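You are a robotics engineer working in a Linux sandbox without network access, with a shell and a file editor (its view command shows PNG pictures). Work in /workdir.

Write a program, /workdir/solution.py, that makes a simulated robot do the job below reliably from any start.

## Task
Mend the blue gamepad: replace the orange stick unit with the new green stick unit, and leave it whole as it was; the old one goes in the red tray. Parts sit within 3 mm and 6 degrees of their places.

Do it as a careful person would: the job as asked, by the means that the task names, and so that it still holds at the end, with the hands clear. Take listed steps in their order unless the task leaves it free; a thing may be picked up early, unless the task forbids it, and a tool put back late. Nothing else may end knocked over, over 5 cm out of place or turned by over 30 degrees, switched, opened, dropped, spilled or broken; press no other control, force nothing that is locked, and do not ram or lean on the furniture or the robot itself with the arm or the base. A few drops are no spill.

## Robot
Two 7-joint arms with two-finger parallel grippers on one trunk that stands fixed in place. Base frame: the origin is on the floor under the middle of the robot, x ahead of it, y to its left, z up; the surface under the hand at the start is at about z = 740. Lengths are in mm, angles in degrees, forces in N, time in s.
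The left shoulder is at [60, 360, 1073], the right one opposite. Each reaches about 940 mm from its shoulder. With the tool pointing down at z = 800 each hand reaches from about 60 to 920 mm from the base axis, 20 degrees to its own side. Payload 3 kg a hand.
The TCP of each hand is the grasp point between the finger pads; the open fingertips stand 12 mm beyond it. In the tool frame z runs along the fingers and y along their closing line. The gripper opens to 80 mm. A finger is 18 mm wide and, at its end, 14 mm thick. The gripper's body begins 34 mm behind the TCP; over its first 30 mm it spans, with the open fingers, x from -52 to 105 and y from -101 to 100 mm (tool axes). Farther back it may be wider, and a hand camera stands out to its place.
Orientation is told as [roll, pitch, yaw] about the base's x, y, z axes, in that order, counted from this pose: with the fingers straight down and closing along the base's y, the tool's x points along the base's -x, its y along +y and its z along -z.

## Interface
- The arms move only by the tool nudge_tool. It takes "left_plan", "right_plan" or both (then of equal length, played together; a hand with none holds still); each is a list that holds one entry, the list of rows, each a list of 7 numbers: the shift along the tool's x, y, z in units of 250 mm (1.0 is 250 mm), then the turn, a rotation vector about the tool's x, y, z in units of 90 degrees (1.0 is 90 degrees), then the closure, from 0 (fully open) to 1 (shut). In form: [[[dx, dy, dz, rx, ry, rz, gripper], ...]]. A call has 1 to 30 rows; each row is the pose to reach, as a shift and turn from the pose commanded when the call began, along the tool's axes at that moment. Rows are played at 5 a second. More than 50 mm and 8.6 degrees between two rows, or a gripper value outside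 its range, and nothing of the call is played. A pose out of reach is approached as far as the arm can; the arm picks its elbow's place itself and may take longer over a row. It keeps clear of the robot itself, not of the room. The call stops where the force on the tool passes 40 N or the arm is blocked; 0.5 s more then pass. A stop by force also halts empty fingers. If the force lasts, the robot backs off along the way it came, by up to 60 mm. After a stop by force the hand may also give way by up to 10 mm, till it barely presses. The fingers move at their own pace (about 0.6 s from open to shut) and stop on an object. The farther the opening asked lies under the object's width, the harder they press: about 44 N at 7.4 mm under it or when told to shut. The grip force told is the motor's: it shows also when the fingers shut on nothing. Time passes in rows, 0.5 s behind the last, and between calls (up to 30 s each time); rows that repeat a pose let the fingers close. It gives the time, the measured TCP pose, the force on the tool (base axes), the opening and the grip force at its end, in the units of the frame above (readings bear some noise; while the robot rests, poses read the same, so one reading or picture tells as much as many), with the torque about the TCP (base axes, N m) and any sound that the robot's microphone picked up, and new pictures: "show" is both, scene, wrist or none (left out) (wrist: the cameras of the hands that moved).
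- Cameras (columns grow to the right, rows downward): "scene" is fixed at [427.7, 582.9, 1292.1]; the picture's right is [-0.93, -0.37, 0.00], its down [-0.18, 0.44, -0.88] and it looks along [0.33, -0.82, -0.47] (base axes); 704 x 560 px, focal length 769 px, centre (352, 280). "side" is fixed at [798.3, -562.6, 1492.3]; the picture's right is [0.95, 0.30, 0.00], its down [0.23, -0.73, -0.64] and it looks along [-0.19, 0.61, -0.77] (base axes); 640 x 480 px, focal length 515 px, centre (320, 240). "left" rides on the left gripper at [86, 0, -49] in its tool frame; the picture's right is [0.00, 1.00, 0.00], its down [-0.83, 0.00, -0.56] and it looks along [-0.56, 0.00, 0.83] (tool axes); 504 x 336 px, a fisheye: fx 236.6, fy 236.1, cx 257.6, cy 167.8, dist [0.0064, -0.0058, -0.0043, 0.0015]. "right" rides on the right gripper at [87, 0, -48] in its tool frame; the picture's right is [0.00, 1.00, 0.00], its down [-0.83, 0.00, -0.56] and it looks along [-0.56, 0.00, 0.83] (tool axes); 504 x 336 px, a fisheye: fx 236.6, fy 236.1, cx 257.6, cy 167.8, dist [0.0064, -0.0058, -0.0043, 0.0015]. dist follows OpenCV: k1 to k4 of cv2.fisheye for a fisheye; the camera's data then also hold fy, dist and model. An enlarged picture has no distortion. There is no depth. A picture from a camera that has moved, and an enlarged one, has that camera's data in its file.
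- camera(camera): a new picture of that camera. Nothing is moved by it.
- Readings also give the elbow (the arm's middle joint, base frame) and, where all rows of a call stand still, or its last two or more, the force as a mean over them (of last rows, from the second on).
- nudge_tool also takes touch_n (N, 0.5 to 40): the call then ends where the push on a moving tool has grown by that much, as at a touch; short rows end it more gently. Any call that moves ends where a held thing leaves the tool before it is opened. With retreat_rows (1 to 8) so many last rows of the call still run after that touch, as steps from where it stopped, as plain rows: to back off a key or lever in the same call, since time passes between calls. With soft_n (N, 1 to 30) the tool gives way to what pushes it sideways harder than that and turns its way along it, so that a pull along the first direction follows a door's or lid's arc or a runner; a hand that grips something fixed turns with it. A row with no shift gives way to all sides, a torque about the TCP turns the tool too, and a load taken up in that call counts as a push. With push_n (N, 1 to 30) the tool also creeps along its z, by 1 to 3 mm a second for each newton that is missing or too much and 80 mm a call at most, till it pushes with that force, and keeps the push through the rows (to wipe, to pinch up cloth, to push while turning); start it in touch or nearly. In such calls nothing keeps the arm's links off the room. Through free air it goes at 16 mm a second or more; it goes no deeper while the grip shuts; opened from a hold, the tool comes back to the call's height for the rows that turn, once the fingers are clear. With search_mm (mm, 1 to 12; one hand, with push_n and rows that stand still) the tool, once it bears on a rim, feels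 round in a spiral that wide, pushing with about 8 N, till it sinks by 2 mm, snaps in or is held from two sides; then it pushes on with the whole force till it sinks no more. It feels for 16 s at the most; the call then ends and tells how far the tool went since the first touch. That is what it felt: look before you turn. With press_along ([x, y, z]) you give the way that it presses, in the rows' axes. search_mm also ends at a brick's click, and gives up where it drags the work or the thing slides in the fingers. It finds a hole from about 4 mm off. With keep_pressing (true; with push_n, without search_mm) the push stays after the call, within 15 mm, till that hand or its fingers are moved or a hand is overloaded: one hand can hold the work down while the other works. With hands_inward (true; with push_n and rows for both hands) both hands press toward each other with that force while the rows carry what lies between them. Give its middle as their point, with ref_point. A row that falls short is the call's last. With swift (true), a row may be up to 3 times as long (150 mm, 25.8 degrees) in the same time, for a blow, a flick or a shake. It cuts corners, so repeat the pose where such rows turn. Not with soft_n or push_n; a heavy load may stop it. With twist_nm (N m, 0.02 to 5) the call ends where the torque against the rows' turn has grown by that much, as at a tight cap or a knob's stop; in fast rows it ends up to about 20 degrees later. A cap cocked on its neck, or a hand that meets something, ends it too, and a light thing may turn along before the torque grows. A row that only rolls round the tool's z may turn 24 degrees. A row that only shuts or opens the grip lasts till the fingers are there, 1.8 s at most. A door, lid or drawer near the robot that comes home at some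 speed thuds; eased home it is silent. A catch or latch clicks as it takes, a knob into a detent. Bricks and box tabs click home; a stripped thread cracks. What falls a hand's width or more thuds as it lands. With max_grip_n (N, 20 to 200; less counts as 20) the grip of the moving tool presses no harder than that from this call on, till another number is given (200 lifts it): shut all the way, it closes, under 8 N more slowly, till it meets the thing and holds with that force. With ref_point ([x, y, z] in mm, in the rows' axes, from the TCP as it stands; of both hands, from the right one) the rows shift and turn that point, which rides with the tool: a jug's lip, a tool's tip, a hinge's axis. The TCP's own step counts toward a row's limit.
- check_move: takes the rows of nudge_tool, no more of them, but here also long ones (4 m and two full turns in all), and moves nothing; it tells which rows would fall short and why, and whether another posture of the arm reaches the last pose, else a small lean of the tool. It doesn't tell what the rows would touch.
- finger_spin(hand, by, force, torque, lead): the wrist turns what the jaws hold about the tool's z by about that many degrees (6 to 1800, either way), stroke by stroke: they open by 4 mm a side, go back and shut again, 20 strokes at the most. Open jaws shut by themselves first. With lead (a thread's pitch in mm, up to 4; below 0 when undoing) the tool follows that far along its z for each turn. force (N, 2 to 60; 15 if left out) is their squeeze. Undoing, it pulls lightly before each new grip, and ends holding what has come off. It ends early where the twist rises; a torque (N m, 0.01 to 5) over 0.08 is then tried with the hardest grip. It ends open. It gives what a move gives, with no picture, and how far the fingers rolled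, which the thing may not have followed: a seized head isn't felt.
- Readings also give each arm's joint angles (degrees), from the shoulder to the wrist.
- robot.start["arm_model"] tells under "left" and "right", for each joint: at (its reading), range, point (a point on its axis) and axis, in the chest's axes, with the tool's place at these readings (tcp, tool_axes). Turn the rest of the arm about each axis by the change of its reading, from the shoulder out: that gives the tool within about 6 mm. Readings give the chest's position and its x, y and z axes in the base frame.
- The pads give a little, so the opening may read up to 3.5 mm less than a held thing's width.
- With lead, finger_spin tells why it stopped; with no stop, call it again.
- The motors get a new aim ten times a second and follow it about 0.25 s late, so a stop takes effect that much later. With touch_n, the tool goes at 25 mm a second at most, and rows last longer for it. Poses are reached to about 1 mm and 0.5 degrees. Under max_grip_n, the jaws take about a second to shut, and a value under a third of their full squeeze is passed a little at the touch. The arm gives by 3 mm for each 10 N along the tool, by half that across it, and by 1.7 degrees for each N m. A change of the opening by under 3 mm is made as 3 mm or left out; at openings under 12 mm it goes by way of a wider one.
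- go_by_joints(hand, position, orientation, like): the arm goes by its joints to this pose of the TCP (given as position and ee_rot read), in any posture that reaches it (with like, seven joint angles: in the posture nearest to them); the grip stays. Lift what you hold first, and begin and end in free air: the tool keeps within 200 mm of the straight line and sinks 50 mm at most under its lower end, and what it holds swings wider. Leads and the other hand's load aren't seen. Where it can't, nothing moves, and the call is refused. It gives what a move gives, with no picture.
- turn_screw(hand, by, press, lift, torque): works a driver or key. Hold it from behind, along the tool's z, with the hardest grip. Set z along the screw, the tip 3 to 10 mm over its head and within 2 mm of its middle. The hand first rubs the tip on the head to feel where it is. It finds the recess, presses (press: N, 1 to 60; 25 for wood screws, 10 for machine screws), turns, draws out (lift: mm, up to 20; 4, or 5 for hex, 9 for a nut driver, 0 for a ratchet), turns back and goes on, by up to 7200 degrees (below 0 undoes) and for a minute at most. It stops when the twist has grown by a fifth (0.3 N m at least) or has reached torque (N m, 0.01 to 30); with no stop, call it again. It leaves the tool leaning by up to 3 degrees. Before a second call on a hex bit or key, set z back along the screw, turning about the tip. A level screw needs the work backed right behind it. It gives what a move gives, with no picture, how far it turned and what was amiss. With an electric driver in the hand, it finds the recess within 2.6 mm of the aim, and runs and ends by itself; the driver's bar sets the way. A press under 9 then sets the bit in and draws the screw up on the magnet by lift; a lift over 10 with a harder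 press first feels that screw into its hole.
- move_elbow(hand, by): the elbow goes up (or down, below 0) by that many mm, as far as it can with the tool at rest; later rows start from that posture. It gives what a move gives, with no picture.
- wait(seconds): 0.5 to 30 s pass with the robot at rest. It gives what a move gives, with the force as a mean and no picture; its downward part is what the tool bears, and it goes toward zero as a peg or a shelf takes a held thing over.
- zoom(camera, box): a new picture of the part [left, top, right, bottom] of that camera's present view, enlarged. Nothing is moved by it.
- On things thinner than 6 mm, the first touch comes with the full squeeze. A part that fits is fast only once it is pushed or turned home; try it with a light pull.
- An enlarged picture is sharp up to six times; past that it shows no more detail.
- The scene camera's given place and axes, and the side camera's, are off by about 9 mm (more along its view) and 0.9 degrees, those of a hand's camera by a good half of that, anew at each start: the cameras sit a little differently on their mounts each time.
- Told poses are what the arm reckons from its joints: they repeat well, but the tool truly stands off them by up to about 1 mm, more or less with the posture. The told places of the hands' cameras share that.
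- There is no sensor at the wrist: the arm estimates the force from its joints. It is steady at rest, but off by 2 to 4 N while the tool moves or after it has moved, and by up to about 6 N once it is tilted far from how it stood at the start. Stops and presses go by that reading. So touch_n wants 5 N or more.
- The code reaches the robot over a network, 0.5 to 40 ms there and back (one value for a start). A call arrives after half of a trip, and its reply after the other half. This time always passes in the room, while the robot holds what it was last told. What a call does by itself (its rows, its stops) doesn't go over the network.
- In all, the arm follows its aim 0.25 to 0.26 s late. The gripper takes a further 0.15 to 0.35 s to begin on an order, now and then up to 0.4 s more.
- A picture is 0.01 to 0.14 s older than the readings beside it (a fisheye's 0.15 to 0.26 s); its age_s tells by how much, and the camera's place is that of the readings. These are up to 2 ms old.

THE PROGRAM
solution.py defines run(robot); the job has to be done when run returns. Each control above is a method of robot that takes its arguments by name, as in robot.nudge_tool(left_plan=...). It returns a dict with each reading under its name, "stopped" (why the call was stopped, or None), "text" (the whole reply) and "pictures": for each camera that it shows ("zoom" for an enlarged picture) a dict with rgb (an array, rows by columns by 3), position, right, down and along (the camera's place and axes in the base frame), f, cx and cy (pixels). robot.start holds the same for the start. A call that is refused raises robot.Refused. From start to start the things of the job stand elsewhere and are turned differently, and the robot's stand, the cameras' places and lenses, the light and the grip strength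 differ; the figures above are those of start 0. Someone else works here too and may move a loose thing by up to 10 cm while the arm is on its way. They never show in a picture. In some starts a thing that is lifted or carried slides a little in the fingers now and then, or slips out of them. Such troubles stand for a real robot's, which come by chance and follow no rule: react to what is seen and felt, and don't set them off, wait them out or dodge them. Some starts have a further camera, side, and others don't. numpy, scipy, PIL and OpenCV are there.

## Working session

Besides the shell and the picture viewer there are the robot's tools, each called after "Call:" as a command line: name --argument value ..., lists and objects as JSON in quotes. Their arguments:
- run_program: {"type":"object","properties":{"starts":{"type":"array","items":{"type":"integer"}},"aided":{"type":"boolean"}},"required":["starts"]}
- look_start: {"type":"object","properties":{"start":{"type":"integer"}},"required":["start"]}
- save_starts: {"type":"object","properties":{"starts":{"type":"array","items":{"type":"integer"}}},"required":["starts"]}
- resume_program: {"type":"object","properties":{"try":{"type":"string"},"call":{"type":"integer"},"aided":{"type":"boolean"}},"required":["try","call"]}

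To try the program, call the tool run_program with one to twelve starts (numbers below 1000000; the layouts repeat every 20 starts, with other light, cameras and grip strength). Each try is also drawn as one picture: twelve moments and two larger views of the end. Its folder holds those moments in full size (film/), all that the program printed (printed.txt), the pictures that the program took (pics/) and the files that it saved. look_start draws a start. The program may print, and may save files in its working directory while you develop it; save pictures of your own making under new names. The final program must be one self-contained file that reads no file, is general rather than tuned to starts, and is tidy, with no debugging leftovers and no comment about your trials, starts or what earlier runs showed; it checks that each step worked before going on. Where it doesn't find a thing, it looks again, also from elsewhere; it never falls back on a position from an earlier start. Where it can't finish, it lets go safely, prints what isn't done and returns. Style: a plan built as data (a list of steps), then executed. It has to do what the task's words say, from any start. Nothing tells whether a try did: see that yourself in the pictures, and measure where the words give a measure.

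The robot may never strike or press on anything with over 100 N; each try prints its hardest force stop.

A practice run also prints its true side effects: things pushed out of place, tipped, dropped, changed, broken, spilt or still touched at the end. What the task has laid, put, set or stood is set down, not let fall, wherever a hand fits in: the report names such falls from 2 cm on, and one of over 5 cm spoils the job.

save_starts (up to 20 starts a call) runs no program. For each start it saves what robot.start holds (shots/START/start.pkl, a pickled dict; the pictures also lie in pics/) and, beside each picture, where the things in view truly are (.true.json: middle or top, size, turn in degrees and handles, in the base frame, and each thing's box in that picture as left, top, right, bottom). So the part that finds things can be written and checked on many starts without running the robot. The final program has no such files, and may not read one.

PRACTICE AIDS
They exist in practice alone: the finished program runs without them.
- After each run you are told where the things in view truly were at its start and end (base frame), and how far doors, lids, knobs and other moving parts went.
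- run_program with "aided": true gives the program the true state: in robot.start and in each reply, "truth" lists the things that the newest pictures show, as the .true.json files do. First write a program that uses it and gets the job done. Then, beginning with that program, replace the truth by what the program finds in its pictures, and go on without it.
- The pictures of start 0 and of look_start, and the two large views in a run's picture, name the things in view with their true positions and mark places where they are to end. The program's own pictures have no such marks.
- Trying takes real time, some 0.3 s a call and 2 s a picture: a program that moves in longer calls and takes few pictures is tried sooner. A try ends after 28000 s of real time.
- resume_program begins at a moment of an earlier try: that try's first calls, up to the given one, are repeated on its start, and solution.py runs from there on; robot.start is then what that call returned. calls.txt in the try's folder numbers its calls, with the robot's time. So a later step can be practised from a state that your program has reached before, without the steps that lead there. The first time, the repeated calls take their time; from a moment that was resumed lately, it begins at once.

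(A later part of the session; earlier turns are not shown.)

```bash
cd /workdir; ls; cat build.sh; wc -l src/*.py; ls runs | tail -20
```

```text
build.sh
dev
old
pics
runs
shots
solution.py
src
start0
summ.py
#!/bin/bash
# usage: build.sh [test-file]   (no argument: the clean program; "dev": with logging)
cd /workdir
cat src/p*.py > solution.py
if [ -n "$1" ]; then cat dev/tail_hooks.py >> solution.py; cat dev/$1.py >> solution.py; fi
python3 -c "import ast;ast.parse(open('/workdir/solution.py').read())"
  124 src/p1_geometry.py
  244 src/p2_vision.py
   71 src/p3_shapes.py
  100 src/p4_finding.py
  113 src/p5_hand.py
   85 src/p5_parts.py
  686 src/p6_job.py
 1423 total
037_start54
037_start55
037_start56
037_start57
037_start58
037_start59
038_start12
038_start16
038_start3
038_start8
039_start12
039_start8
040_start1
040_start12
040_start13
040_start17
040_start18
040_start2
040_start4
040_start8
```

```bash
cd /workdir; ls runs/040_start18; wc -l runs/040_start18/*.txt; cat runs/040_start18/printed.txt | cut -c1-220 | head -120
```

```text
calls.txt
film
film.png
i012.pkl
i013.pkl
i023.pkl
i024.pkl
i034.pkl
i035.pkl
i036.pkl
i037.pkl
i038.pkl
i039.pkl
i040.pkl
i041.pkl
i042.pkl
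i043.pkl
i044.pkl
i045.pkl
i051.pkl
i052.pkl
i058.pkl
i059.pkl
i060.pkl
i061.pkl
i062.pkl
i063.pkl
i064.pkl
i065.pkl
log.txt
pics
printed.txt
solution.py
v001.pkl
v002.pkl
v003.pkl
v004.pkl
v005.pkl
v006.pkl
v007.pkl
v008.pkl
v009.pkl
v010.pkl
v011.pkl
v012.pkl
v013.pkl
v014.pkl
v015.pkl
v016.pkl
v017.pkl
v018.pkl
v019.pkl
v020.pkl
v021.pkl
v022.pkl
v023.pkl
v024.pkl
v025.pkl
v026.pkl
v027.pkl
v028.pkl
v029.pkl
v030.pkl
v031.pkl
v032.pkl
v033.pkl
v034.pkl
v035.pkl
v036.pkl
v037.pkl
v038.pkl
v039.pkl
v040.pkl
v041.pkl
v042.pkl
v043.pkl
v044.pkl
v045.pkl
v046.pkl
v047.pkl
v048.pkl
v049.pkl
v050.pkl
v051.pkl
v052.pkl
v053.pkl
v054.pkl
v055.pkl
v056.pkl
v057.pkl
v058.pkl
v059.pkl
v060.pkl
v061.pkl
v062.pkl
v063.pkl
v064.pkl
v065.pkl
v066.pkl
v067.pkl
v068.pkl
v069.pkl
v070.pkl
  304 runs/040_start18/calls.txt
  282 runs/040_start18/log.txt
    0 runs/040_start18/printed.txt
  586 total
```

```bash
cd /workdir; cat src/p1_geometry.py src/p2_vision.py src/p3_shapes.py
```

```text
"""Mends the gamepad: thumb grips and cover off, orange stick unit into the tray, green one in,
cover and thumb grips back on. Things are found by fitting their outlines to the hands' pictures."""
from collections import namedtuple
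from contextlib import suppress

import cv2
import numpy as np
from scipy.ndimage import map_coordinates, maximum_filter1d
from scipy.spatial import ConvexHull
from scipy.spatial.transform import Rotation

UP = np.array([0.0, 0.0, 1.0])
DOWNWARD = np.diag([-1.0, 1.0, -1.0])


# ---------------------------------------------------------------- geometry

def turn(vector):
    """The rotation matrix of a rotation vector in degrees."""
    return Rotation.from_rotvec(np.array(vector, float), degrees=True).as_matrix()


def turn_vector(matrix):
    return Rotation.from_matrix(matrix).as_rotvec(degrees=True)


def wrap(angle, period=360.0):
    return (angle + period / 2) % period - period / 2


class Pose:
    """A place p and axes R; `pose @ x` carries a pose or points into the outer frame."""

    def __init__(self, p=(0, 0, 0), R=np.eye(3)):
        self.p, self.R = np.array(p, float), np.array(R, float)

    def __matmul__(self, other):
        if isinstance(other, Pose):
            return Pose(self.p + self.R @ other.p, self.R @ other.R)
        return self.p + np.asarray(other, float) @ self.R.T

    def inverse(self):
        return Pose(-self.R.T @ self.p, self.R.T)

    def shifted(self, by):
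        return Pose(self.p + by, self.R)

    def nudged(self, step):
        """Shifted by step[:3] and turned by step[3:], both in the outer frame's axes."""
        return Pose(self.p + step[:3], turn(step[3:]) @ self.R)

    @property
    def yaw(self):
        return np.degrees(np.arctan2(self.R[1, 0] - self.R[0, 1], self.R[0, 0] + self.R[1, 1]))

    @property
    def tilt(self):
        return np.degrees(np.arccos(np.clip(self.R[2, 2], -1, 1)))


def upright(p, yaw=0.0):
    return Pose(p, turn(yaw * UP))


def between(start, goal, pace):
    """Poses of a tool, `pace` mm apart, up to the goal; it turns by way of its downward pose."""
    first, last = (np.r_[pose.p, turn_vector(pose.R @ DOWNWARD)] for pose in (start, goal))
    count = int(max(np.linalg.norm((last - first)[:3]) / pace, np.linalg.norm((last - first)[3:]) / 7.5)) + 1
    return [Pose(step[:3], turn(step[3:]) @ DOWNWARD) for step in np.linspace(first, last, count + 1)[1:]]


class Solid:
    """A convex piece of a thing. Its outline stands out in `tint`; without one it only hides."""

    def __init__(self, points, tint=None):
        self.points, self.tint = np.array(points, float), tint
        self.planes = np.unique(ConvexHull(self.points).equations.round(6), axis=0)
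        self.middle = self.points.mean(axis=0)
        self.radius = np.linalg.norm(self.points - self.middle, axis=1).max()

    def entry(self, origins, rays, margin=0.0):
        """How far along each ray it is first met, if grown by `margin`; infinite for a miss."""
        gap = margin - (origins @ self.planes[:, :3].T + self.planes[:, 3])
        rate = rays @ self.planes[:, :3].T
        along = gap / np.where(np.abs(rate) < 1e-9, 1e-9, rate)
        near = np.where(rate <= -1e-9, along, 0).max(axis=1)
        far = np.where(rate > -1e-9, along, np.inf).min(axis=1)
        return np.where(near < far, near, np.inf)


def entries(solids, origin, rays):
    """Those of the solids that rays from a point come near, each with how far along they enter it."""
    offsets = np.array([solid.middle for solid in solids]) - origin
    passing = (offsets ** 2).sum(axis=1) - ((rays @ offsets.T) ** 2).max(axis=0, initial=0)
    return [(solid, solid.entry(origin, rays)) for solid, gap in zip(solids, passing) if gap < solid.radius ** 2]


def block(xs, ys, zs, tint=None):
    return Solid([(x, y, z) for x in xs for y in ys for z in zs], tint)


def lathed(x, y, profile, tint=None):
    """A round, upright solid from (radius, height) pairs."""
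    angles = np.linspace(0, 2 * np.pi, 28, endpoint=False)
    return Solid([(x + r * np.cos(a), y + r * np.sin(a), z) for r, z in profile for a in angles], tint)


def moved(solids, pose):
    return [Solid(pose @ solid.points, solid.tint) for solid in solids]


def headway(points, bodies, margin):
    """How high each point stands over the bodies, if those are grown by `margin`."""
    heights = np.full(len(points), np.inf)
    for body in bodies:
        inward = body.pose.inverse()
        above = inward @ (points + 500 * UP)
        down = inward.R @ -UP
        for solid in body.solids:
            offsets = solid.middle - above
            near = (offsets ** 2).sum(axis=1) - (offsets @ down) ** 2 < (solid.radius + 2 * margin) ** 2
            if near.any():
                heights[near] = np.minimum(heights[near], solid.entry(above[near], down, margin) - 500)
    return heights


# ---------------------------------------------------------------- pictures

TINTS = {
    'not blue': lambda r, g, b: np.maximum(r, g) - b,
    'warm': lambda r, g, b: r - b,
    'light': lambda r, g, b: (r + g + b) / 3,
    'dark': lambda r, g, b: -np.maximum(np.maximum(r, g), b),
    'white': lambda r, g, b: np.minimum(np.minimum(r, g), b),
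    'green': lambda r, g, b: 200 * (g - np.maximum(r, b)) / (r + g + b + 40),
    'orange': lambda r, g, b: 300 * np.minimum(r - g, 3 * (g - b)) / (r + g + b + 40),
}


class Camera:
    """A hand's camera: its pose on the tool, its wide lens and the gains that make grey grey."""

    def __init__(self, picture, tool):
        axes = np.array([picture['right'], picture['down'], picture['along']], float).T
        self.pose = tool.inverse() @ Pose(picture['position'], Rotation.from_matrix(axes).as_matrix())
        self.leeway = np.array([5, 5, 5, 1, 1, 1.0])
        self.wide = picture
        pixels = np.asarray(picture['rgb'], np.float32).reshape(-1, 3)
        pixels = pixels[pixels.min(axis=1) > 25]
        level = pixels.mean(axis=1, keepdims=True)
        self.gains = 172 / np.median(level) / np.median(pixels / level, axis=0)


class View:
    """One picture, with the pose and the shape of the hand that took it."""

    def __init__(self, picture, camera, tool, hand):
        self.rgb = np.asarray(picture['rgb'], np.float32) * camera.gains
        self.camera, self.tool, self.hand = camera, tool, hand
        self.focal = np.array([picture['f'], picture.get('fy', picture['f'])], float)
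        self.centre = np.array([picture['cx'], picture['cy']], float) - 0.5
        self.bend = [*picture['dist'][::-1], 1] if picture.get('model') == 'fisheye' else None
        self.tinted = {}

    @property
    def eye(self):
        return self.tool @ self.camera.pose

    def project(self, points):
        eye = self.eye
        q = (np.asarray(points, float) - eye.p) @ eye.R
        if self.bend is None:
            return self.centre + self.focal * q[..., :2] / np.maximum(q[..., 2:], 1.0)
        radius = np.maximum(np.hypot(q[..., 0], q[..., 1]), 1e-9)
        angle = np.arctan2(radius, q[..., 2])
        scale = angle * np.polyval(self.bend, angle ** 2) / radius
        return self.centre + self.focal * q[..., :2] * scale[..., None]

    def rays(self, pixels):
        q = (np.asarray(pixels, float) - self.centre) / self.focal
        depth = np.ones_like(q[..., :1])
        if self.bend is not None:
            angle = radius = np.maximum(np.linalg.norm(q, axis=-1, keepdims=True), 1e-9)
            for _ in range(4):
                angle = radius / np.polyval(self.bend, angle ** 2)
            q, depth = q * np.sin(angle) / radius, np.cos(angle)
        rays = np.concatenate([q, depth], -1) @ self.eye.R.T
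        return rays / np.linalg.norm(rays, axis=-1, keepdims=True)

    def on_level(self, pixels, z):
        rays, origin = self.rays(pixels), self.eye.p
        return origin + rays * (z - origin[2]) / rays[..., 2:]

    def pixels_per_mm(self, point):
        return self.focal[0] / max((point - self.eye.p) @ self.eye.R[:, 2], 30.0)

    def holds(self, pixels, margin=0):
        return ((pixels >= margin) & (pixels <= np.array(self.rgb.shape[1::-1]) - 1 - margin)).all(-1)

    def sample(self, tint, pixels, blur):
        if (tint, blur) not in self.tinted:
            plain = TINTS[tint](*np.moveaxis(self.rgb, -1, 0))
            self.tinted[tint, blur] = cv2.GaussianBlur(plain, (0, 0), blur)
        return cv2.remap(self.tinted[tint, blur], pixels.astype(np.float32), None, cv2.INTER_LINEAR,
                         borderMode=cv2.BORDER_REPLICATE)

    def fall(self, tint, inner, outer, blur):
        """How much a tint falls from the inner to the outer pixels; for 'any', how the colour changes."""
        if tint == 'any':
            return np.hypot(self.fall('light', inner, outer, blur), self.fall('warm', inner, outer, blur)) * 0.7
        return self.sample(tint, inner, blur) - self.sample(tint, outer, blur)


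# ---------------------------------------------------------------- fitting shapes to pictures

class Body:
    """A shape at a pose: in the base frame or, if `held`, in the tool's. A fit may shift and
    turn it by about `leeway` (mm and degrees in that frame's axes; 0 keeps it fixed)."""

    def __init__(self, solids, pose, leeway=(0,) * 6, held=False):
        self.solids, self.pose, self.held = solids, pose, held
        self.leeway = np.array(leeway, float)
        self.match = self.seen = 0.0

    def placed(self, view):
        return view.tool @ self.pose if self.held else self.pose

    def evidence(self):
        """How much speaks for the fitted pose: a long outline on edges says more than a short one."""
        return (self.match - 0.4) * np.sqrt(self.seen)


class Outline:
    """Points on those rims of a body that a view should show, and the edges found near them."""

    def __init__(self, view, body, others=()):
        self.view, self.body = view, body
        pose = body.placed(view)
        self.scale = view.pixels_per_mm(pose.p)
        rims = [self.rim(solid, pose) for solid in body.solids if solid.tint]
        self.points, self.normals, self.tints = (np.concatenate(part) for part in zip(*rims))
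        self.pixels = view.project(pose @ self.points)
        self.keep(view.holds(self.pixels, 3))
        self.keep(~self.hidden(pose, [body, view.hand, *others]))
        self.edges, self.weights = self.pixels, np.zeros(len(self.pixels))

    def rim(self, solid, pose):
        pixels = self.view.project(pose @ solid.points)
        start = cv2.convexHull(pixels.astype(np.float32), returnPoints=False).ravel()
        end = np.roll(start, -1)
        sides = pixels[end] - pixels[start]
        lengths = np.maximum(np.linalg.norm(sides, axis=1), 1e-6)
        marks = np.r_[0, np.cumsum(lengths)]
        count = int(np.clip(marks[-1] / max(2.0, 0.8 * self.scale), 8, 240))
        at = (np.arange(count) + 0.5) * marks[-1] / count
        side = np.searchsorted(marks, at) - 1
        share = ((at - marks[side]) / lengths[side])[:, None]
        points = solid.points[start[side]] * (1 - share) + solid.points[end[side]] * share
        normals = (sides[:, ::-1] * [1, -1] / lengths[:, None])[side]
        return points, normals, np.full(count, solid.tint, 'U12')

    def keep(self, chosen):
        self.points, self.normals = self.points[chosen], self.normals[chosen]
        self.tints, self.pixels = self.tints[chosen], self.pixels[chosen]

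    def hidden(self, pose, bodies):
        """Which points lie behind a solid, or in front of one of their own tint."""
        origin = self.view.eye.p
        distance = np.linalg.norm(pose @ self.points - origin, axis=1)
        rays = self.view.rays(self.pixels + self.normals * max(1.0, 0.6 * self.scale))
        lost = np.zeros(len(rays), bool)
        for body in set(bodies):
            inward = body.placed(self.view).inverse()
            for solid, entry in entries(body.solids, inward @ origin, rays @ inward.R.T):
                lost |= (entry < distance - 1.5) | (np.isfinite(entry) & (self.tints == solid.tint))
        return lost

    def steps(self, shifts, width):
        """The fall of the tint across each point (rows) when moved by each of the shifts."""
        falls = np.zeros(shifts.shape[:2])
        for tint in set(self.tints):
            mine = self.tints == tint
            at = self.pixels[mine, None] + shifts[mine]
            across = self.normals[mine, None] * width
            falls[mine] = self.view.fall(tint, at - across, at + across, width)
        return falls

    def slide(self, slack, steps=16, contrast=15):
        """Moves the whole outline by up to `slack` mm to where it fits best; gives its score.
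        An edge counts in full from about `contrast` on."""
        if len(self.pixels) < 6:
            return 0.0
        pace = max(1.0, round(max(0.5, slack / steps) * self.scale))
        line = np.arange(-round(slack * self.scale / pace), round(slack * self.scale / pace) + 1) * pace
        shifts = np.stack(np.meshgrid(line, line), -1).reshape(-1, 2)
        falls = self.steps(np.broadcast_to(shifts, (len(self.pixels), *shifts.shape)), pace)
        scores = np.average(np.tanh(falls / contrast), axis=0, weights=np.where(self.tints == 'any', 0.3, 1))
        self.pixels = self.pixels + shifts[scores.argmax()]
        return scores.max()

    def promise(self, slack):
        """A quick, rough score of how well the outline can be slid onto edges."""
        self.keep(slice(None, None, 1 + len(self.pixels) // 60))
        return self.slide(slack, 10, 50)

    def find_edges(self, reach):
        """Looks across each point, `reach` mm either way, for a near and strong edge."""
        span = max(2.0, reach * self.scale)
        line = np.arange(-np.ceil(span * 2) - 1, np.ceil(span * 2) + 2) / 2
        falls = self.steps(self.normals[:, None] * line[:, None], 1.0)
        middle = falls[:, 1:-1]
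        peaks = np.where((middle >= falls[:, :-2]) & (middle > falls[:, 2:]), np.maximum(middle, 0), 0)
        best = (peaks * np.exp(-(line[1:-1] / span) ** 2)).argmax(axis=1)
        rows = np.arange(len(best))
        before, top, after = (falls[rows, best + k] for k in range(3))
        fine = 0.25 * (before - after) / np.minimum(before - 2 * top + after, -1e-6)
        self.edges = self.pixels + self.normals * (line[best + 1] + np.clip(fine, -0.25, 0.25))[:, None]
        self.weights = np.clip((peaks[rows, best] - 2) / 8, 0, 1)

    def misses(self):
        """How far (mm) each point stands off its edge."""
        pixels = self.view.project(self.body.placed(self.view) @ self.points)
        return ((pixels - self.edges) * self.normals).sum(axis=1) / self.scale

    def hits(self):
        """Which points lie on their edges."""
        return (np.abs(self.misses()) < max(0.45, 0.8 / self.scale)) & (self.weights > 0.1)


def settle(outlines, movers, origins, softness):
    """Robust least squares on the poses of the movers, each tied to its origin by its leeway."""
    free = [(mover, axis) for mover in movers for axis in np.flatnonzero(mover.leeway)]
    weights = np.concatenate([outline.weights for outline in outlines])
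    ties = np.array([mover.leeway[axis] ** -2 for mover, axis in free])
    for _ in range(3):
        misses = np.concatenate([outline.misses() for outline in outlines])
        slopes, strain = [], []
        for mover, axis in free:
            pose, origin = mover.pose, origins[mover]
            mover.pose = pose.nudged(np.eye(6)[axis] * 0.01)
            slopes.append((np.concatenate([outline.misses() for outline in outlines]) - misses) / 0.01)
            mover.pose = pose
            strain.append(np.r_[pose.p - origin.p, turn_vector(pose.R @ origin.R.T)][axis])
        slopes = np.array(slopes)
        trust = weights / (1 + (misses / softness) ** 2) ** 2 / 0.4 ** 2
        stiffness = (slopes * trust) @ slopes.T + np.diag(ties)
        step = -np.linalg.solve(stiffness, slopes @ (trust * misses) + ties * strain)
        for (mover, axis), amount in zip(free, step):
            mover.pose = mover.pose.nudged(np.eye(6)[axis] * amount)


def fit(sights, others=(), slack=0.0, camera=None):
    """Fits bodies (and the camera's mount, if given) to pictures; sights are (view, body) pairs.
    Each body is left with `match`, the share of its outline that lies on edges, and `seen`."""
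    bodies = list(dict.fromkeys(body for _, body in sights))
    movers = bodies + ([camera] if camera else [])
    origins = {mover: mover.pose for mover in movers}
    for round_number, reach in enumerate((1.6, 1.6, 1.0, 0.6)):
        outlines = [Outline(view, body, others) for view, body in sights]
        for outline in outlines:
            if slack and round_number == 0:
                outline.slide(slack)
            outline.find_edges(reach)
        if any(mover.leeway.any() for mover in movers):
            settle(outlines, movers, origins, reach / 2 + (slack if round_number == 0 else 0))
    for body in bodies:
        hits = np.concatenate([outline.hits() for outline in outlines if outline.body is body])
        body.seen, body.match = len(hits), hits.sum() / max(len(hits), 20)


# ---------------------------------------------------------------- shapes (mm, z up from the foot)

def hand_shape(opening):
    """The black pads, the fingers and the palm, in the tool's frame."""
    inner = opening / 2 if opening > 1 else -1.57
    solids = [block((-31, 31), (-101, 101), (-100, -34))]
    for side in (-1, 1):
        solids += [
            Solid([(x, side * (inner + y), z) for y in (0, 10)
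                   for x, z in ((8.66, 9.4), (8.66, -5.5), (-9, -6.0), (-9, 9))], 'dark'),
            Solid([(x, side * (inner + y), z) for x in (-9.5, 9.5)
                   for y, z in ((8.2, -5), (16.5, -5), (25, -34), (34, -34))]),
            block((-8.5, 8.5), (side * (inner + 11), side * (inner + 15)), (-5, 9))]
        if opening > 70:
            solids.append(block((-11, 11), (side * (inner - 1.5), side * (inner + 2)), (-7, 13)))
    return Body(solids, Pose(), held=True)


def hand_points(opening):
    """Points all over that side of a hand which faces the work, in the tool's frame."""
    fingers = [(x, side * (opening / 2 + y), z) for side in (-1, 1) for x in (-9, 0, 9)
               for y, z in ((0, 12.3), (7, 12.3), (14, 12.3), (17, -5), (25, -20))]
    ribs = ((-60, -130, 50), (-52, -46, 50), (-31, -34, 101), (31, -34, 101), (63, -41, 45), (95, -48, 45),
            (105, -64, 45))
    ribs = np.concatenate([np.linspace(*pair, int(np.linalg.norm(np.subtract(*pair)[:2]) / 8) + 2)
                           for pair in zip(ribs, ribs[1:])] + [[(-31, z, 101) for z in range(-100, -34, 8)]])
    return np.array(fingers + [(x, y, z) for x, z, half in ribs for y in np.linspace(-half, half, int(half / 3))])


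def unit_shape(colour):
    """A stick unit: two coloured plates on a metal case, and the stem."""
    plates = [block((-7.8, 7.8), (side * 7.65, side * 10.85), (0.15, 13.25), colour) for side in (-1, 1)]
    return plates + [block((-8.7, 8.7), (-7.8, 7.8), (0, 13.9)), block((-8.9, 8.9), (-8, 8), (14.1, 14.2), 'any'),
                     lathed(0, 0, [(3.08, 14.2), (3.08, 27.4), (1.35, 30.9)], 'any')]


# The gamepad's origin is on the board under the cover's middle; its handles point along -x.
BUTTON = [(4.86, 26.4), (4.86, 26.8), (3.7, 28.2)]
WING = [(x, y, z) for z in (0, 25.1) for x, y in ((-25, 36), (-55, 51), (-63, 65), (-57, 79), (-35, 83), (15, 78),
                                                  (41, 62), (41, 39))]
GAMEPAD = [
    lathed(24.7, -54.5, BUTTON, 'not blue'), lathed(14.15, -65.05, BUTTON, 'not blue'),
    lathed(14.15, -43.9, BUTTON, 'not blue'),
    block((2.7, 25.4), (50.55, 58.25), (25.3, 28.15), 'not blue'),
    block((10.2, 17.9), (43.05, 65.75), (25.3, 28.15), 'not blue'),
    block((26.3, 29.6), (7.2, 15), (25.4, 25.8), 'not blue'),
    block((26.3, 29.6), (-15, -7.2), (25.4, 25.8), 'not blue'),
    block((22.3, 36), (-40, 40), (2, 25.1)), block((-25, 22), (-40, 40), (2, 14.8)),
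    *(block((30, 45), (side * 30, side * 65), (2, 23)) for side in (-1, 1)),
    *(block((-22, 22), (side * 35.4, side * 45), (2, 25.1)) for side in (-1, 1)),
    *(Solid([(x, side * y, z) for x, y, z in WING]) for side in (-1, 1))]
COVER = [
    Solid([(sx * (21.95 - a), sy * (35.15 - b), z) for sx in (-1, 1) for sy in (-1, 1)
           for a, b, z in ((0.6, 0.6, 18.35), (0, 0.6, 17.75), (0.6, 0, 17.75), (0, 0.6, 0), (0.6, 0, 0))], 'white'),
    block((12.3, 15.6), (-12.05, 12.05), (18.35, 18.45), 'orange'),
    *(lathed(-3, y, [(7.45, 18.35), (7.45, 18.45)], 'any') for y in (-17.7, 17.7))]
THUMB = [lathed(0, 0, [(10.5, 10), (10.5, 15.6), (9, 17)], 'dark'), lathed(0, 0, [(6, 0), (6, 10)], 'dark')]
COVER_SEAT = Pose([0, 0, 15.05])
SOCKETS = [Pose([-3, y, 10.5]) for y in (-17.7, 17.7)]
THUMB_SEAT = Pose([0, 0, 21.3])

# The board on the table, its handles and pegs, and a slope that keeps the hands off what stands behind it.
BENCH = [block((-130, 130), (-280, 280), (0, -6), 'warm'), block((-900, 900), (-900, 900), (-20, -6)),
         *(block((-50, 50), (side * 263, side * 273), (0, 37)) for side in (-1, 1)),
         *(block((-39, -31), (y - 4, y + 4), (0, 7.5)) for y in (-165, -225)),
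         Solid([(x, y, z) for y in (-350, 350) for x, z in ((146, -6), (332, 270), (332, -6))])]
TRAY = [block((-44, 44), (-52, 52), (0, 4)),
        *(block((side * 34, side * 45), (-53, 53), (0, 22)) for side in (-1, 1)),
        *(block((-45, 45), (side * 45, side * 53), (0, 22)) for side in (-1, 1))]
```

```bash
cd /workdir; cat src/p4_finding.py src/p5_hand.py src/p5_parts.py
```

```text
# ---------------------------------------------------------------- finding things

COLOURS = {
    'board': lambda r, g, b: (r > 1.25 * b) & (g > 1.08 * b) & (r > g) & (r < 1.6 * g) & (r > 42),
    'blue': lambda r, g, b: (b > 1.3 * r + 5) & (b > 1.1 * g),
    'red': lambda r, g, b: (r > 2.2 * g + 10) & (r > 2.2 * b) & (g < 1.5 * b + 25),
    'green': lambda r, g, b: (g > 1.15 * r + 4) & (g > 1.15 * b + 4),
    'orange': lambda r, g, b: (r > 1.7 * g + 10) & (g > 1.4 * b + 5),
    'white': lambda r, g, b: (b > 0.85 * r) & (r > 0.85 * b) & (g > 70),
    'black': lambda r, g, b: np.maximum(r, b) < 0.55 * cv2.medianBlur(
        np.maximum(r, b).clip(0, 255).astype(np.uint8), 41),
}
SIZES = {'green': (3, 45), 'orange': (3, 45), 'white': (30, 110), 'black': (13, 60)}     # of a part's patch


class Patch:
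    """A patch of one colour, as it would lie on a level surface; yaw is that of its short side."""

    def __init__(self, points):
        flat = points[:, :2].astype(np.float32)
        middle, size, angle = cv2.minAreaRect(flat)
        self.pose = upright([*middle, points[0, 2]], wrap(angle + (90 if size[0] > size[1] else 0), 180))
        self.points, self.size = points, np.sort(size)

    def reaches(self, points, margin=0.0):
        return (np.abs((self.pose.inverse() @ points)[..., :2]) < self.size / 2 + margin).all(-1)


def coloured(view, colour):
    return COLOURS[colour](*np.moveaxis(cv2.GaussianBlur(view.rgb, (0, 0), 0.7), -1, 0))


def colour_at(view, colour, points):
    pixels = view.project(points)
    return map_coordinates(coloured(view, colour).astype(np.uint8), [pixels[..., 1], pixels[..., 0]], order=0)


def spaced(points, distance):
    """The points, but for those within `distance` of an earlier one."""
    kept = []
    for point in points:
        if all(np.linalg.norm(point - other) > distance for other in kept):
            kept.append(point)
    return kept


def patches(view, colour, z, lengths, bridge=1, within=None):
    """The patches of a colour whose long side is within `lengths`; `bridge` pixels of gap are closed.
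    With `within`, only what is seen against that larger patch counts."""
    mask = coloured(view, colour)
    if within:
        pixels = np.moveaxis(np.indices(mask.shape)[::-1], 0, -1)
        mask &= within.reaches(view.on_level(pixels, within.pose.p[2]), -5)
    mask = cv2.morphologyEx(mask.astype(np.uint8), cv2.MORPH_CLOSE, np.ones((bridge, bridge)))
    found = []
    for contour in cv2.findContours(mask, cv2.RETR_LIST, cv2.CHAIN_APPROX_NONE)[0]:
        pixels = contour[:, 0]
        if len(pixels) > 3 and cv2.contourArea(contour, True) <= 0 and view.rays(pixels)[:, 2].max() < -0.15:
            found.append(Patch(view.on_level(pixels, z)))
    return [patch for patch in found if lengths[0] < patch.size[1] < lengths[1]]


def best_fit(views, solids, guesses, leeway, slack, others=(), held=False):
    """The body that fits some pictures best, starting from the likeliest of the guessed poses."""
    if len(guesses) > 4:
        guesses = sorted(guesses, key=lambda guess: -sum(
            Outline(view, Body(solids, guess, held=held), others).promise(slack) for view in views))
    bodies = []
    for guess, reach in [(guesses[0], 0)] * (len(guesses) == 1) + [(guess, slack) for guess in guesses[:4 * len(views)]]:
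        body = Body(solids, guess, leeway, held)
        sights = [(view, body) for view in views]
        fit(sights, others, reach)
        if reach:
            fit(sights, others, 3 * (len(views) > 1))
        if len(views) > 1:
            rate(body, views, others)
        bodies.append(body)
    return max(bodies, key=Body.evidence)


def rate(body, views, others):
    """Scores a body against several pictures, each of which may be a little out of line."""
    singles = [Body(body.solids, body.pose, (0.3, 0.3, 0.3, 0, 0, 0)) for _ in views]
    fit(list(zip(views, singles)), others, 2.5)
    body.seen = sum(single.seen for single in singles)
    body.match = sum(single.match * single.seen for single in singles) / max(body.seen, 80)


def bare_spot(view, board, wanted, room, taken):
    """The place on the board nearest to `wanted` that has `room` mm of bare board round it;
    `taken` lists further (middle, radius) circles to keep off."""
    lines = [np.arange(8 - side / 2, side / 2 - 8, 2.0) for side in board.size]
    points = board.pose @ np.stack(np.meshgrid(*lines, [0.0], indexing='ij'), -1)[:, :, 0]
    clearance = 2 * cv2.distanceTransform(cv2.medianBlur(colour_at(view, 'board', points), 3), cv2.DIST_L2, 5)
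    for middle, radius in taken:
        clearance = np.minimum(clearance, np.linalg.norm((points - middle)[..., :2], axis=-1) - radius)
    cost = np.linalg.norm(points - wanted, axis=-1) + 20 * np.maximum(room - clearance, 0)
    return points.reshape(-1, 3)[np.where(board.reaches(points, -0.8 * room), cost, np.inf).argmin()]


# ---------------------------------------------------------------- the hands

GIVE = 0.45         # mm that the arm yields for each newton with which it presses down


class Trouble(Exception):
    """A step did not work out."""


def pointing(yaw, pitch=0.0):
    """Tool axes: fingers down and turned by yaw, the wrist leaning away from the camera's side by pitch."""
    return turn(yaw * UP) @ DOWNWARD @ turn([0, pitch, 0])


def pitch_of(axis):
    """The pitch at which a hand holds an axis, given in the tool's frame, upright."""
    return np.degrees(np.arctan2(axis[0], -axis[2]))


class Hand:
    def __init__(self, robot, side):
        self.robot, self.side = robot, side
        outward = 1 if side == 'left' else -1
        self.shoulder = np.array([60, 360 * outward, 1073])
        self.rest = Pose([480, 430 * outward, 1000], DOWNWARD)
        self.read(robot.start)
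        self.aim, self.width = self.pose, 80.0
        self.camera = Camera(robot.start['pictures'][side], self.pose)
        self.calibrated, self.load, self.snapped = False, None, False

    def read(self, reply):
        axes = Rotation.from_euler('xyz', reply[self.side + '_ee_rot'], degrees=True).as_matrix()
        self.pose = Pose(reply[self.side + '_position'], axes @ DOWNWARD)
        self.opening = reply[self.side + '_opening']
        self.force = np.array(reply[self.side + '_ft_force'], float)
        self.reply = reply
        if 'snap' in reply['text'].partition('heard:')[2]:
            self.snapped = True

    @property
    def grips(self):
        """Whether the fingers press on something."""
        return self.opening > 2 and self.reply[self.side + '_finger_force'] > 1

    def plan(self, poses):
        inward = self.aim.inverse()
        rows = [np.r_[step.p / 250, turn_vector(step.R) / 90, 1 - self.width / 80].tolist()
                for step in (inward @ pose for pose in poses)]
        return {self.side + '_plan': [rows]}

    def reaches(self, pose):
        way = between(self.aim, pose, 45)
        return 'every row is in reach' in self.robot.check_move(**self.plan(way[::-3][::-1]))['text']

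    def follow(self, way, dwell=1, **options):
        """Goes through the poses, one a row; tells whether it got to the last unhindered."""
        length = 30 - dwell
        for poses in (way[first:first + length] for first in range(0, len(way), length)):
            goal = poses[-1]
            self.read(self.robot.nudge_tool(**self.plan(poses + [goal] * dwell), **options))
            miss = np.r_[self.pose.p - goal.p, turn_vector(self.pose.R @ goal.R.T)]
            if self.reply['stopped'] or np.abs(miss).max() > 3 or 'push_n' in options:
                self.aim = self.pose
                return False
            self.aim = goal.nudged(miss - 0.7 * np.clip(miss, -0.8, 0.8))
        return True

    def move(self, goal, pace=40.0, **options):
        return self.follow(between(self.aim, goal, pace), **options)

    def rise(self, height, pace=15.0):
        return self.move(self.aim.shifted(height * UP), pace)

    def raise_elbow(self):
        """Brings the elbow over the arm, so that it does not swing out sideways as the arm folds."""
        for _ in range(3):
            height = self.reply[self.side + '_elbow'][2]
            with suppress(self.robot.Refused):
                self.read(self.robot.move_elbow(hand=self.side, by=100))
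            if self.reply[self.side + '_elbow'][2] < height + 15:
                break

    def push(self, force, **options):
        """Presses straight down with a force and eases off again; gives the height that it got to."""
        self.move(self.aim, dwell=12, push_n=force, press_along=list(self.pose.R.T @ -UP), **options)
        reached = self.pose.p[2]
        self.rise(GIVE * max(self.force[2] - 2, 0), pace=4)
        self.aim = self.pose
        return reached

    def set_jaws(self, width, **options):
        if width != self.width:
            self.width = width
            self.move(self.aim, dwell=3, **options)

    def view(self, picture):
        return View(picture, self.camera, self.pose, hand_shape(self.opening))

    def look_wide(self):
        self.read(self.robot.wait(seconds=0.5))
        return self.view(self.robot.camera(camera=self.side)['pictures'][self.side])

    def look(self, point, radius):
        """An enlarged picture of what lies within `radius` mm of a point."""
        self.read(self.robot.wait(seconds=0.5))
        wide = self.view(self.camera.wide)
        size = np.array(wide.rgb.shape[1::-1])
        half = np.clip(wide.focal[0] * np.arctan2(radius, np.linalg.norm(point - wide.eye.p)), 42, 150)
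        middle = np.clip(wide.project(point), half, size - half)
        box = [int(edge) for edge in np.r_[middle - half, middle + half]]
        return self.view(self.robot.zoom(camera=self.side, box=box)['pictures']['zoom'])


# ---------------------------------------------------------------- the parts

# A way to grip: the closing line in the part's frame (None: any line square to its axis),
# the part's width along it, the openings to ask for round the part and on it, and the point
# on its axis to aim at when it lies askew.
Hold = namedtuple('Hold', 'line width gap shut core')
LENGTHWISE = (0, 0, 1)


def squared(pose, line):
    """A part's pose in the tool's frame once the pads have centred it and squared it to them."""
    across = pose.R @ line if line else np.array([0, 1, 0]) - pose.R[1, 2] * pose.R[:, 2]
    swing = Rotation.align_vectors([[0, 1, 0]], [across * np.sign(across[1])])[0].as_matrix()
    return Pose(swing @ pose.p * [1, 0, 1], swing @ pose.R)


class Part:
    """A loose part. Its frame lies where the TCP usually grips it. Each kind of part gives:

    height   of that point above its foot
    holds    the ways to grip it, the usual one first, and `yaw`, the hand's against it in that one
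    period   the degrees of yaw after which it looks the same (0: it is round)
    rests    the tilts at which it can lie on a level surface
    room     the radius of bare board that it needs
    play     how far it may shift and turn in the fingers
    lift     how high above its seat it is lined up, and `proud`, how high it may stand when let go
    press    the force that seats it after that
    """

    def __init__(self, name, shape, colours, berth):
        self.name, self.colours, self.berth = name, colours, berth
        self.solids = moved(shape, Pose([0, 0, -self.height]))
        self.points = np.concatenate([solid.points for solid in self.solids])
        low, high = self.points.min(axis=0), self.points.max(axis=0)
        self.box = np.stack(np.meshgrid(*np.linspace(low, high, 5).T), -1).reshape(-1, 3)
        self.centre, self.top, self.radius = (low + high) / 2, high[2], np.linalg.norm(high - low) / 2
        self.pose = self.last = None        # in the base frame: where it is; where it was last known
        self.seat = self.home = None        # on the gamepad: where it is mounted; where it belongs
        self.held = self.hold = None        # in the tool's frame, while it is gripped
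        self.failed_grips = []              # the tool's axes in attempts to take it that came to nothing
        self.failed_looks = 0               # after each, it is looked at from other sides
        self.topples = 0                    # after each, it is set down elsewhere and turned otherwise

    def on(self, support):
        return support @ Pose([0, 0, self.height])

    def lose(self, point):
        self.pose, self.seat, self.last = None, None, point

    def lies_at(self, pose, shift, angle):
        """Whether it is within so many mm and degrees of a pose."""
        off = pose.inverse() @ self.pose
        spin = wrap(off.yaw, self.period) if self.period else 0
        return np.linalg.norm(off @ self.centre - self.centre) < shift and max(off.tilt, abs(spin)) < angle

    def attitudes(self, tilt):
        """Rotations that lay it at a tilt, in all directions."""
        flat, resting = tilt % 180 == 0, tilt in self.rests
        for heading in [0] if flat else range(0, 360, 20 if resting else 30):
            for spin in range(0, self.period or 1, 12 if flat else 90 if resting else 45):
                yield turn(heading * UP) @ turn([0, tilt, 0]) @ turn(spin * UP)


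class StickUnit(Part):
    holds = [Hold(None, 5, 18, 0, 1), Hold((0, 1, 0), 21, 33, 0, -17), Hold((1, 0, 0), 17, 29, 0, -17),
             Hold(LENGTHWISE, 30, 43, 0, -14)]
    height, yaw = 29.5, 0
    period, rests, room, play = 180, (0, 90), 26, (2, 0.2, 2, 0, 4, 6)
    lift, proud, press = 16, 1.8, 0


class ThumbGrip(Part):
    holds = [Hold(None, 19, 36, 18.2, -3.5), Hold(LENGTHWISE, 16, 32, 13, -8)]
    height, yaw = 16.5, 90
    period, rests, room, play = 0, (0, 66, 90, 180), 30, (1, 0.2, 0.3, 0, 3, 0)
    lift, proud, press = 16, 6, 8


class Cover(Part):
    holds = [Hold((1, 0, 0), 43, 58, 0, -11), Hold((0, 1, 0), 69.5, 80, 0, -11)]
    height, yaw = 24.0, 90
    period, rests, room, play = 360, (0, 90, 180), 48, (3, 0.2, 2, 0.3, 5, 0.5)
    lift, proud, press = 36, 3, 26
```

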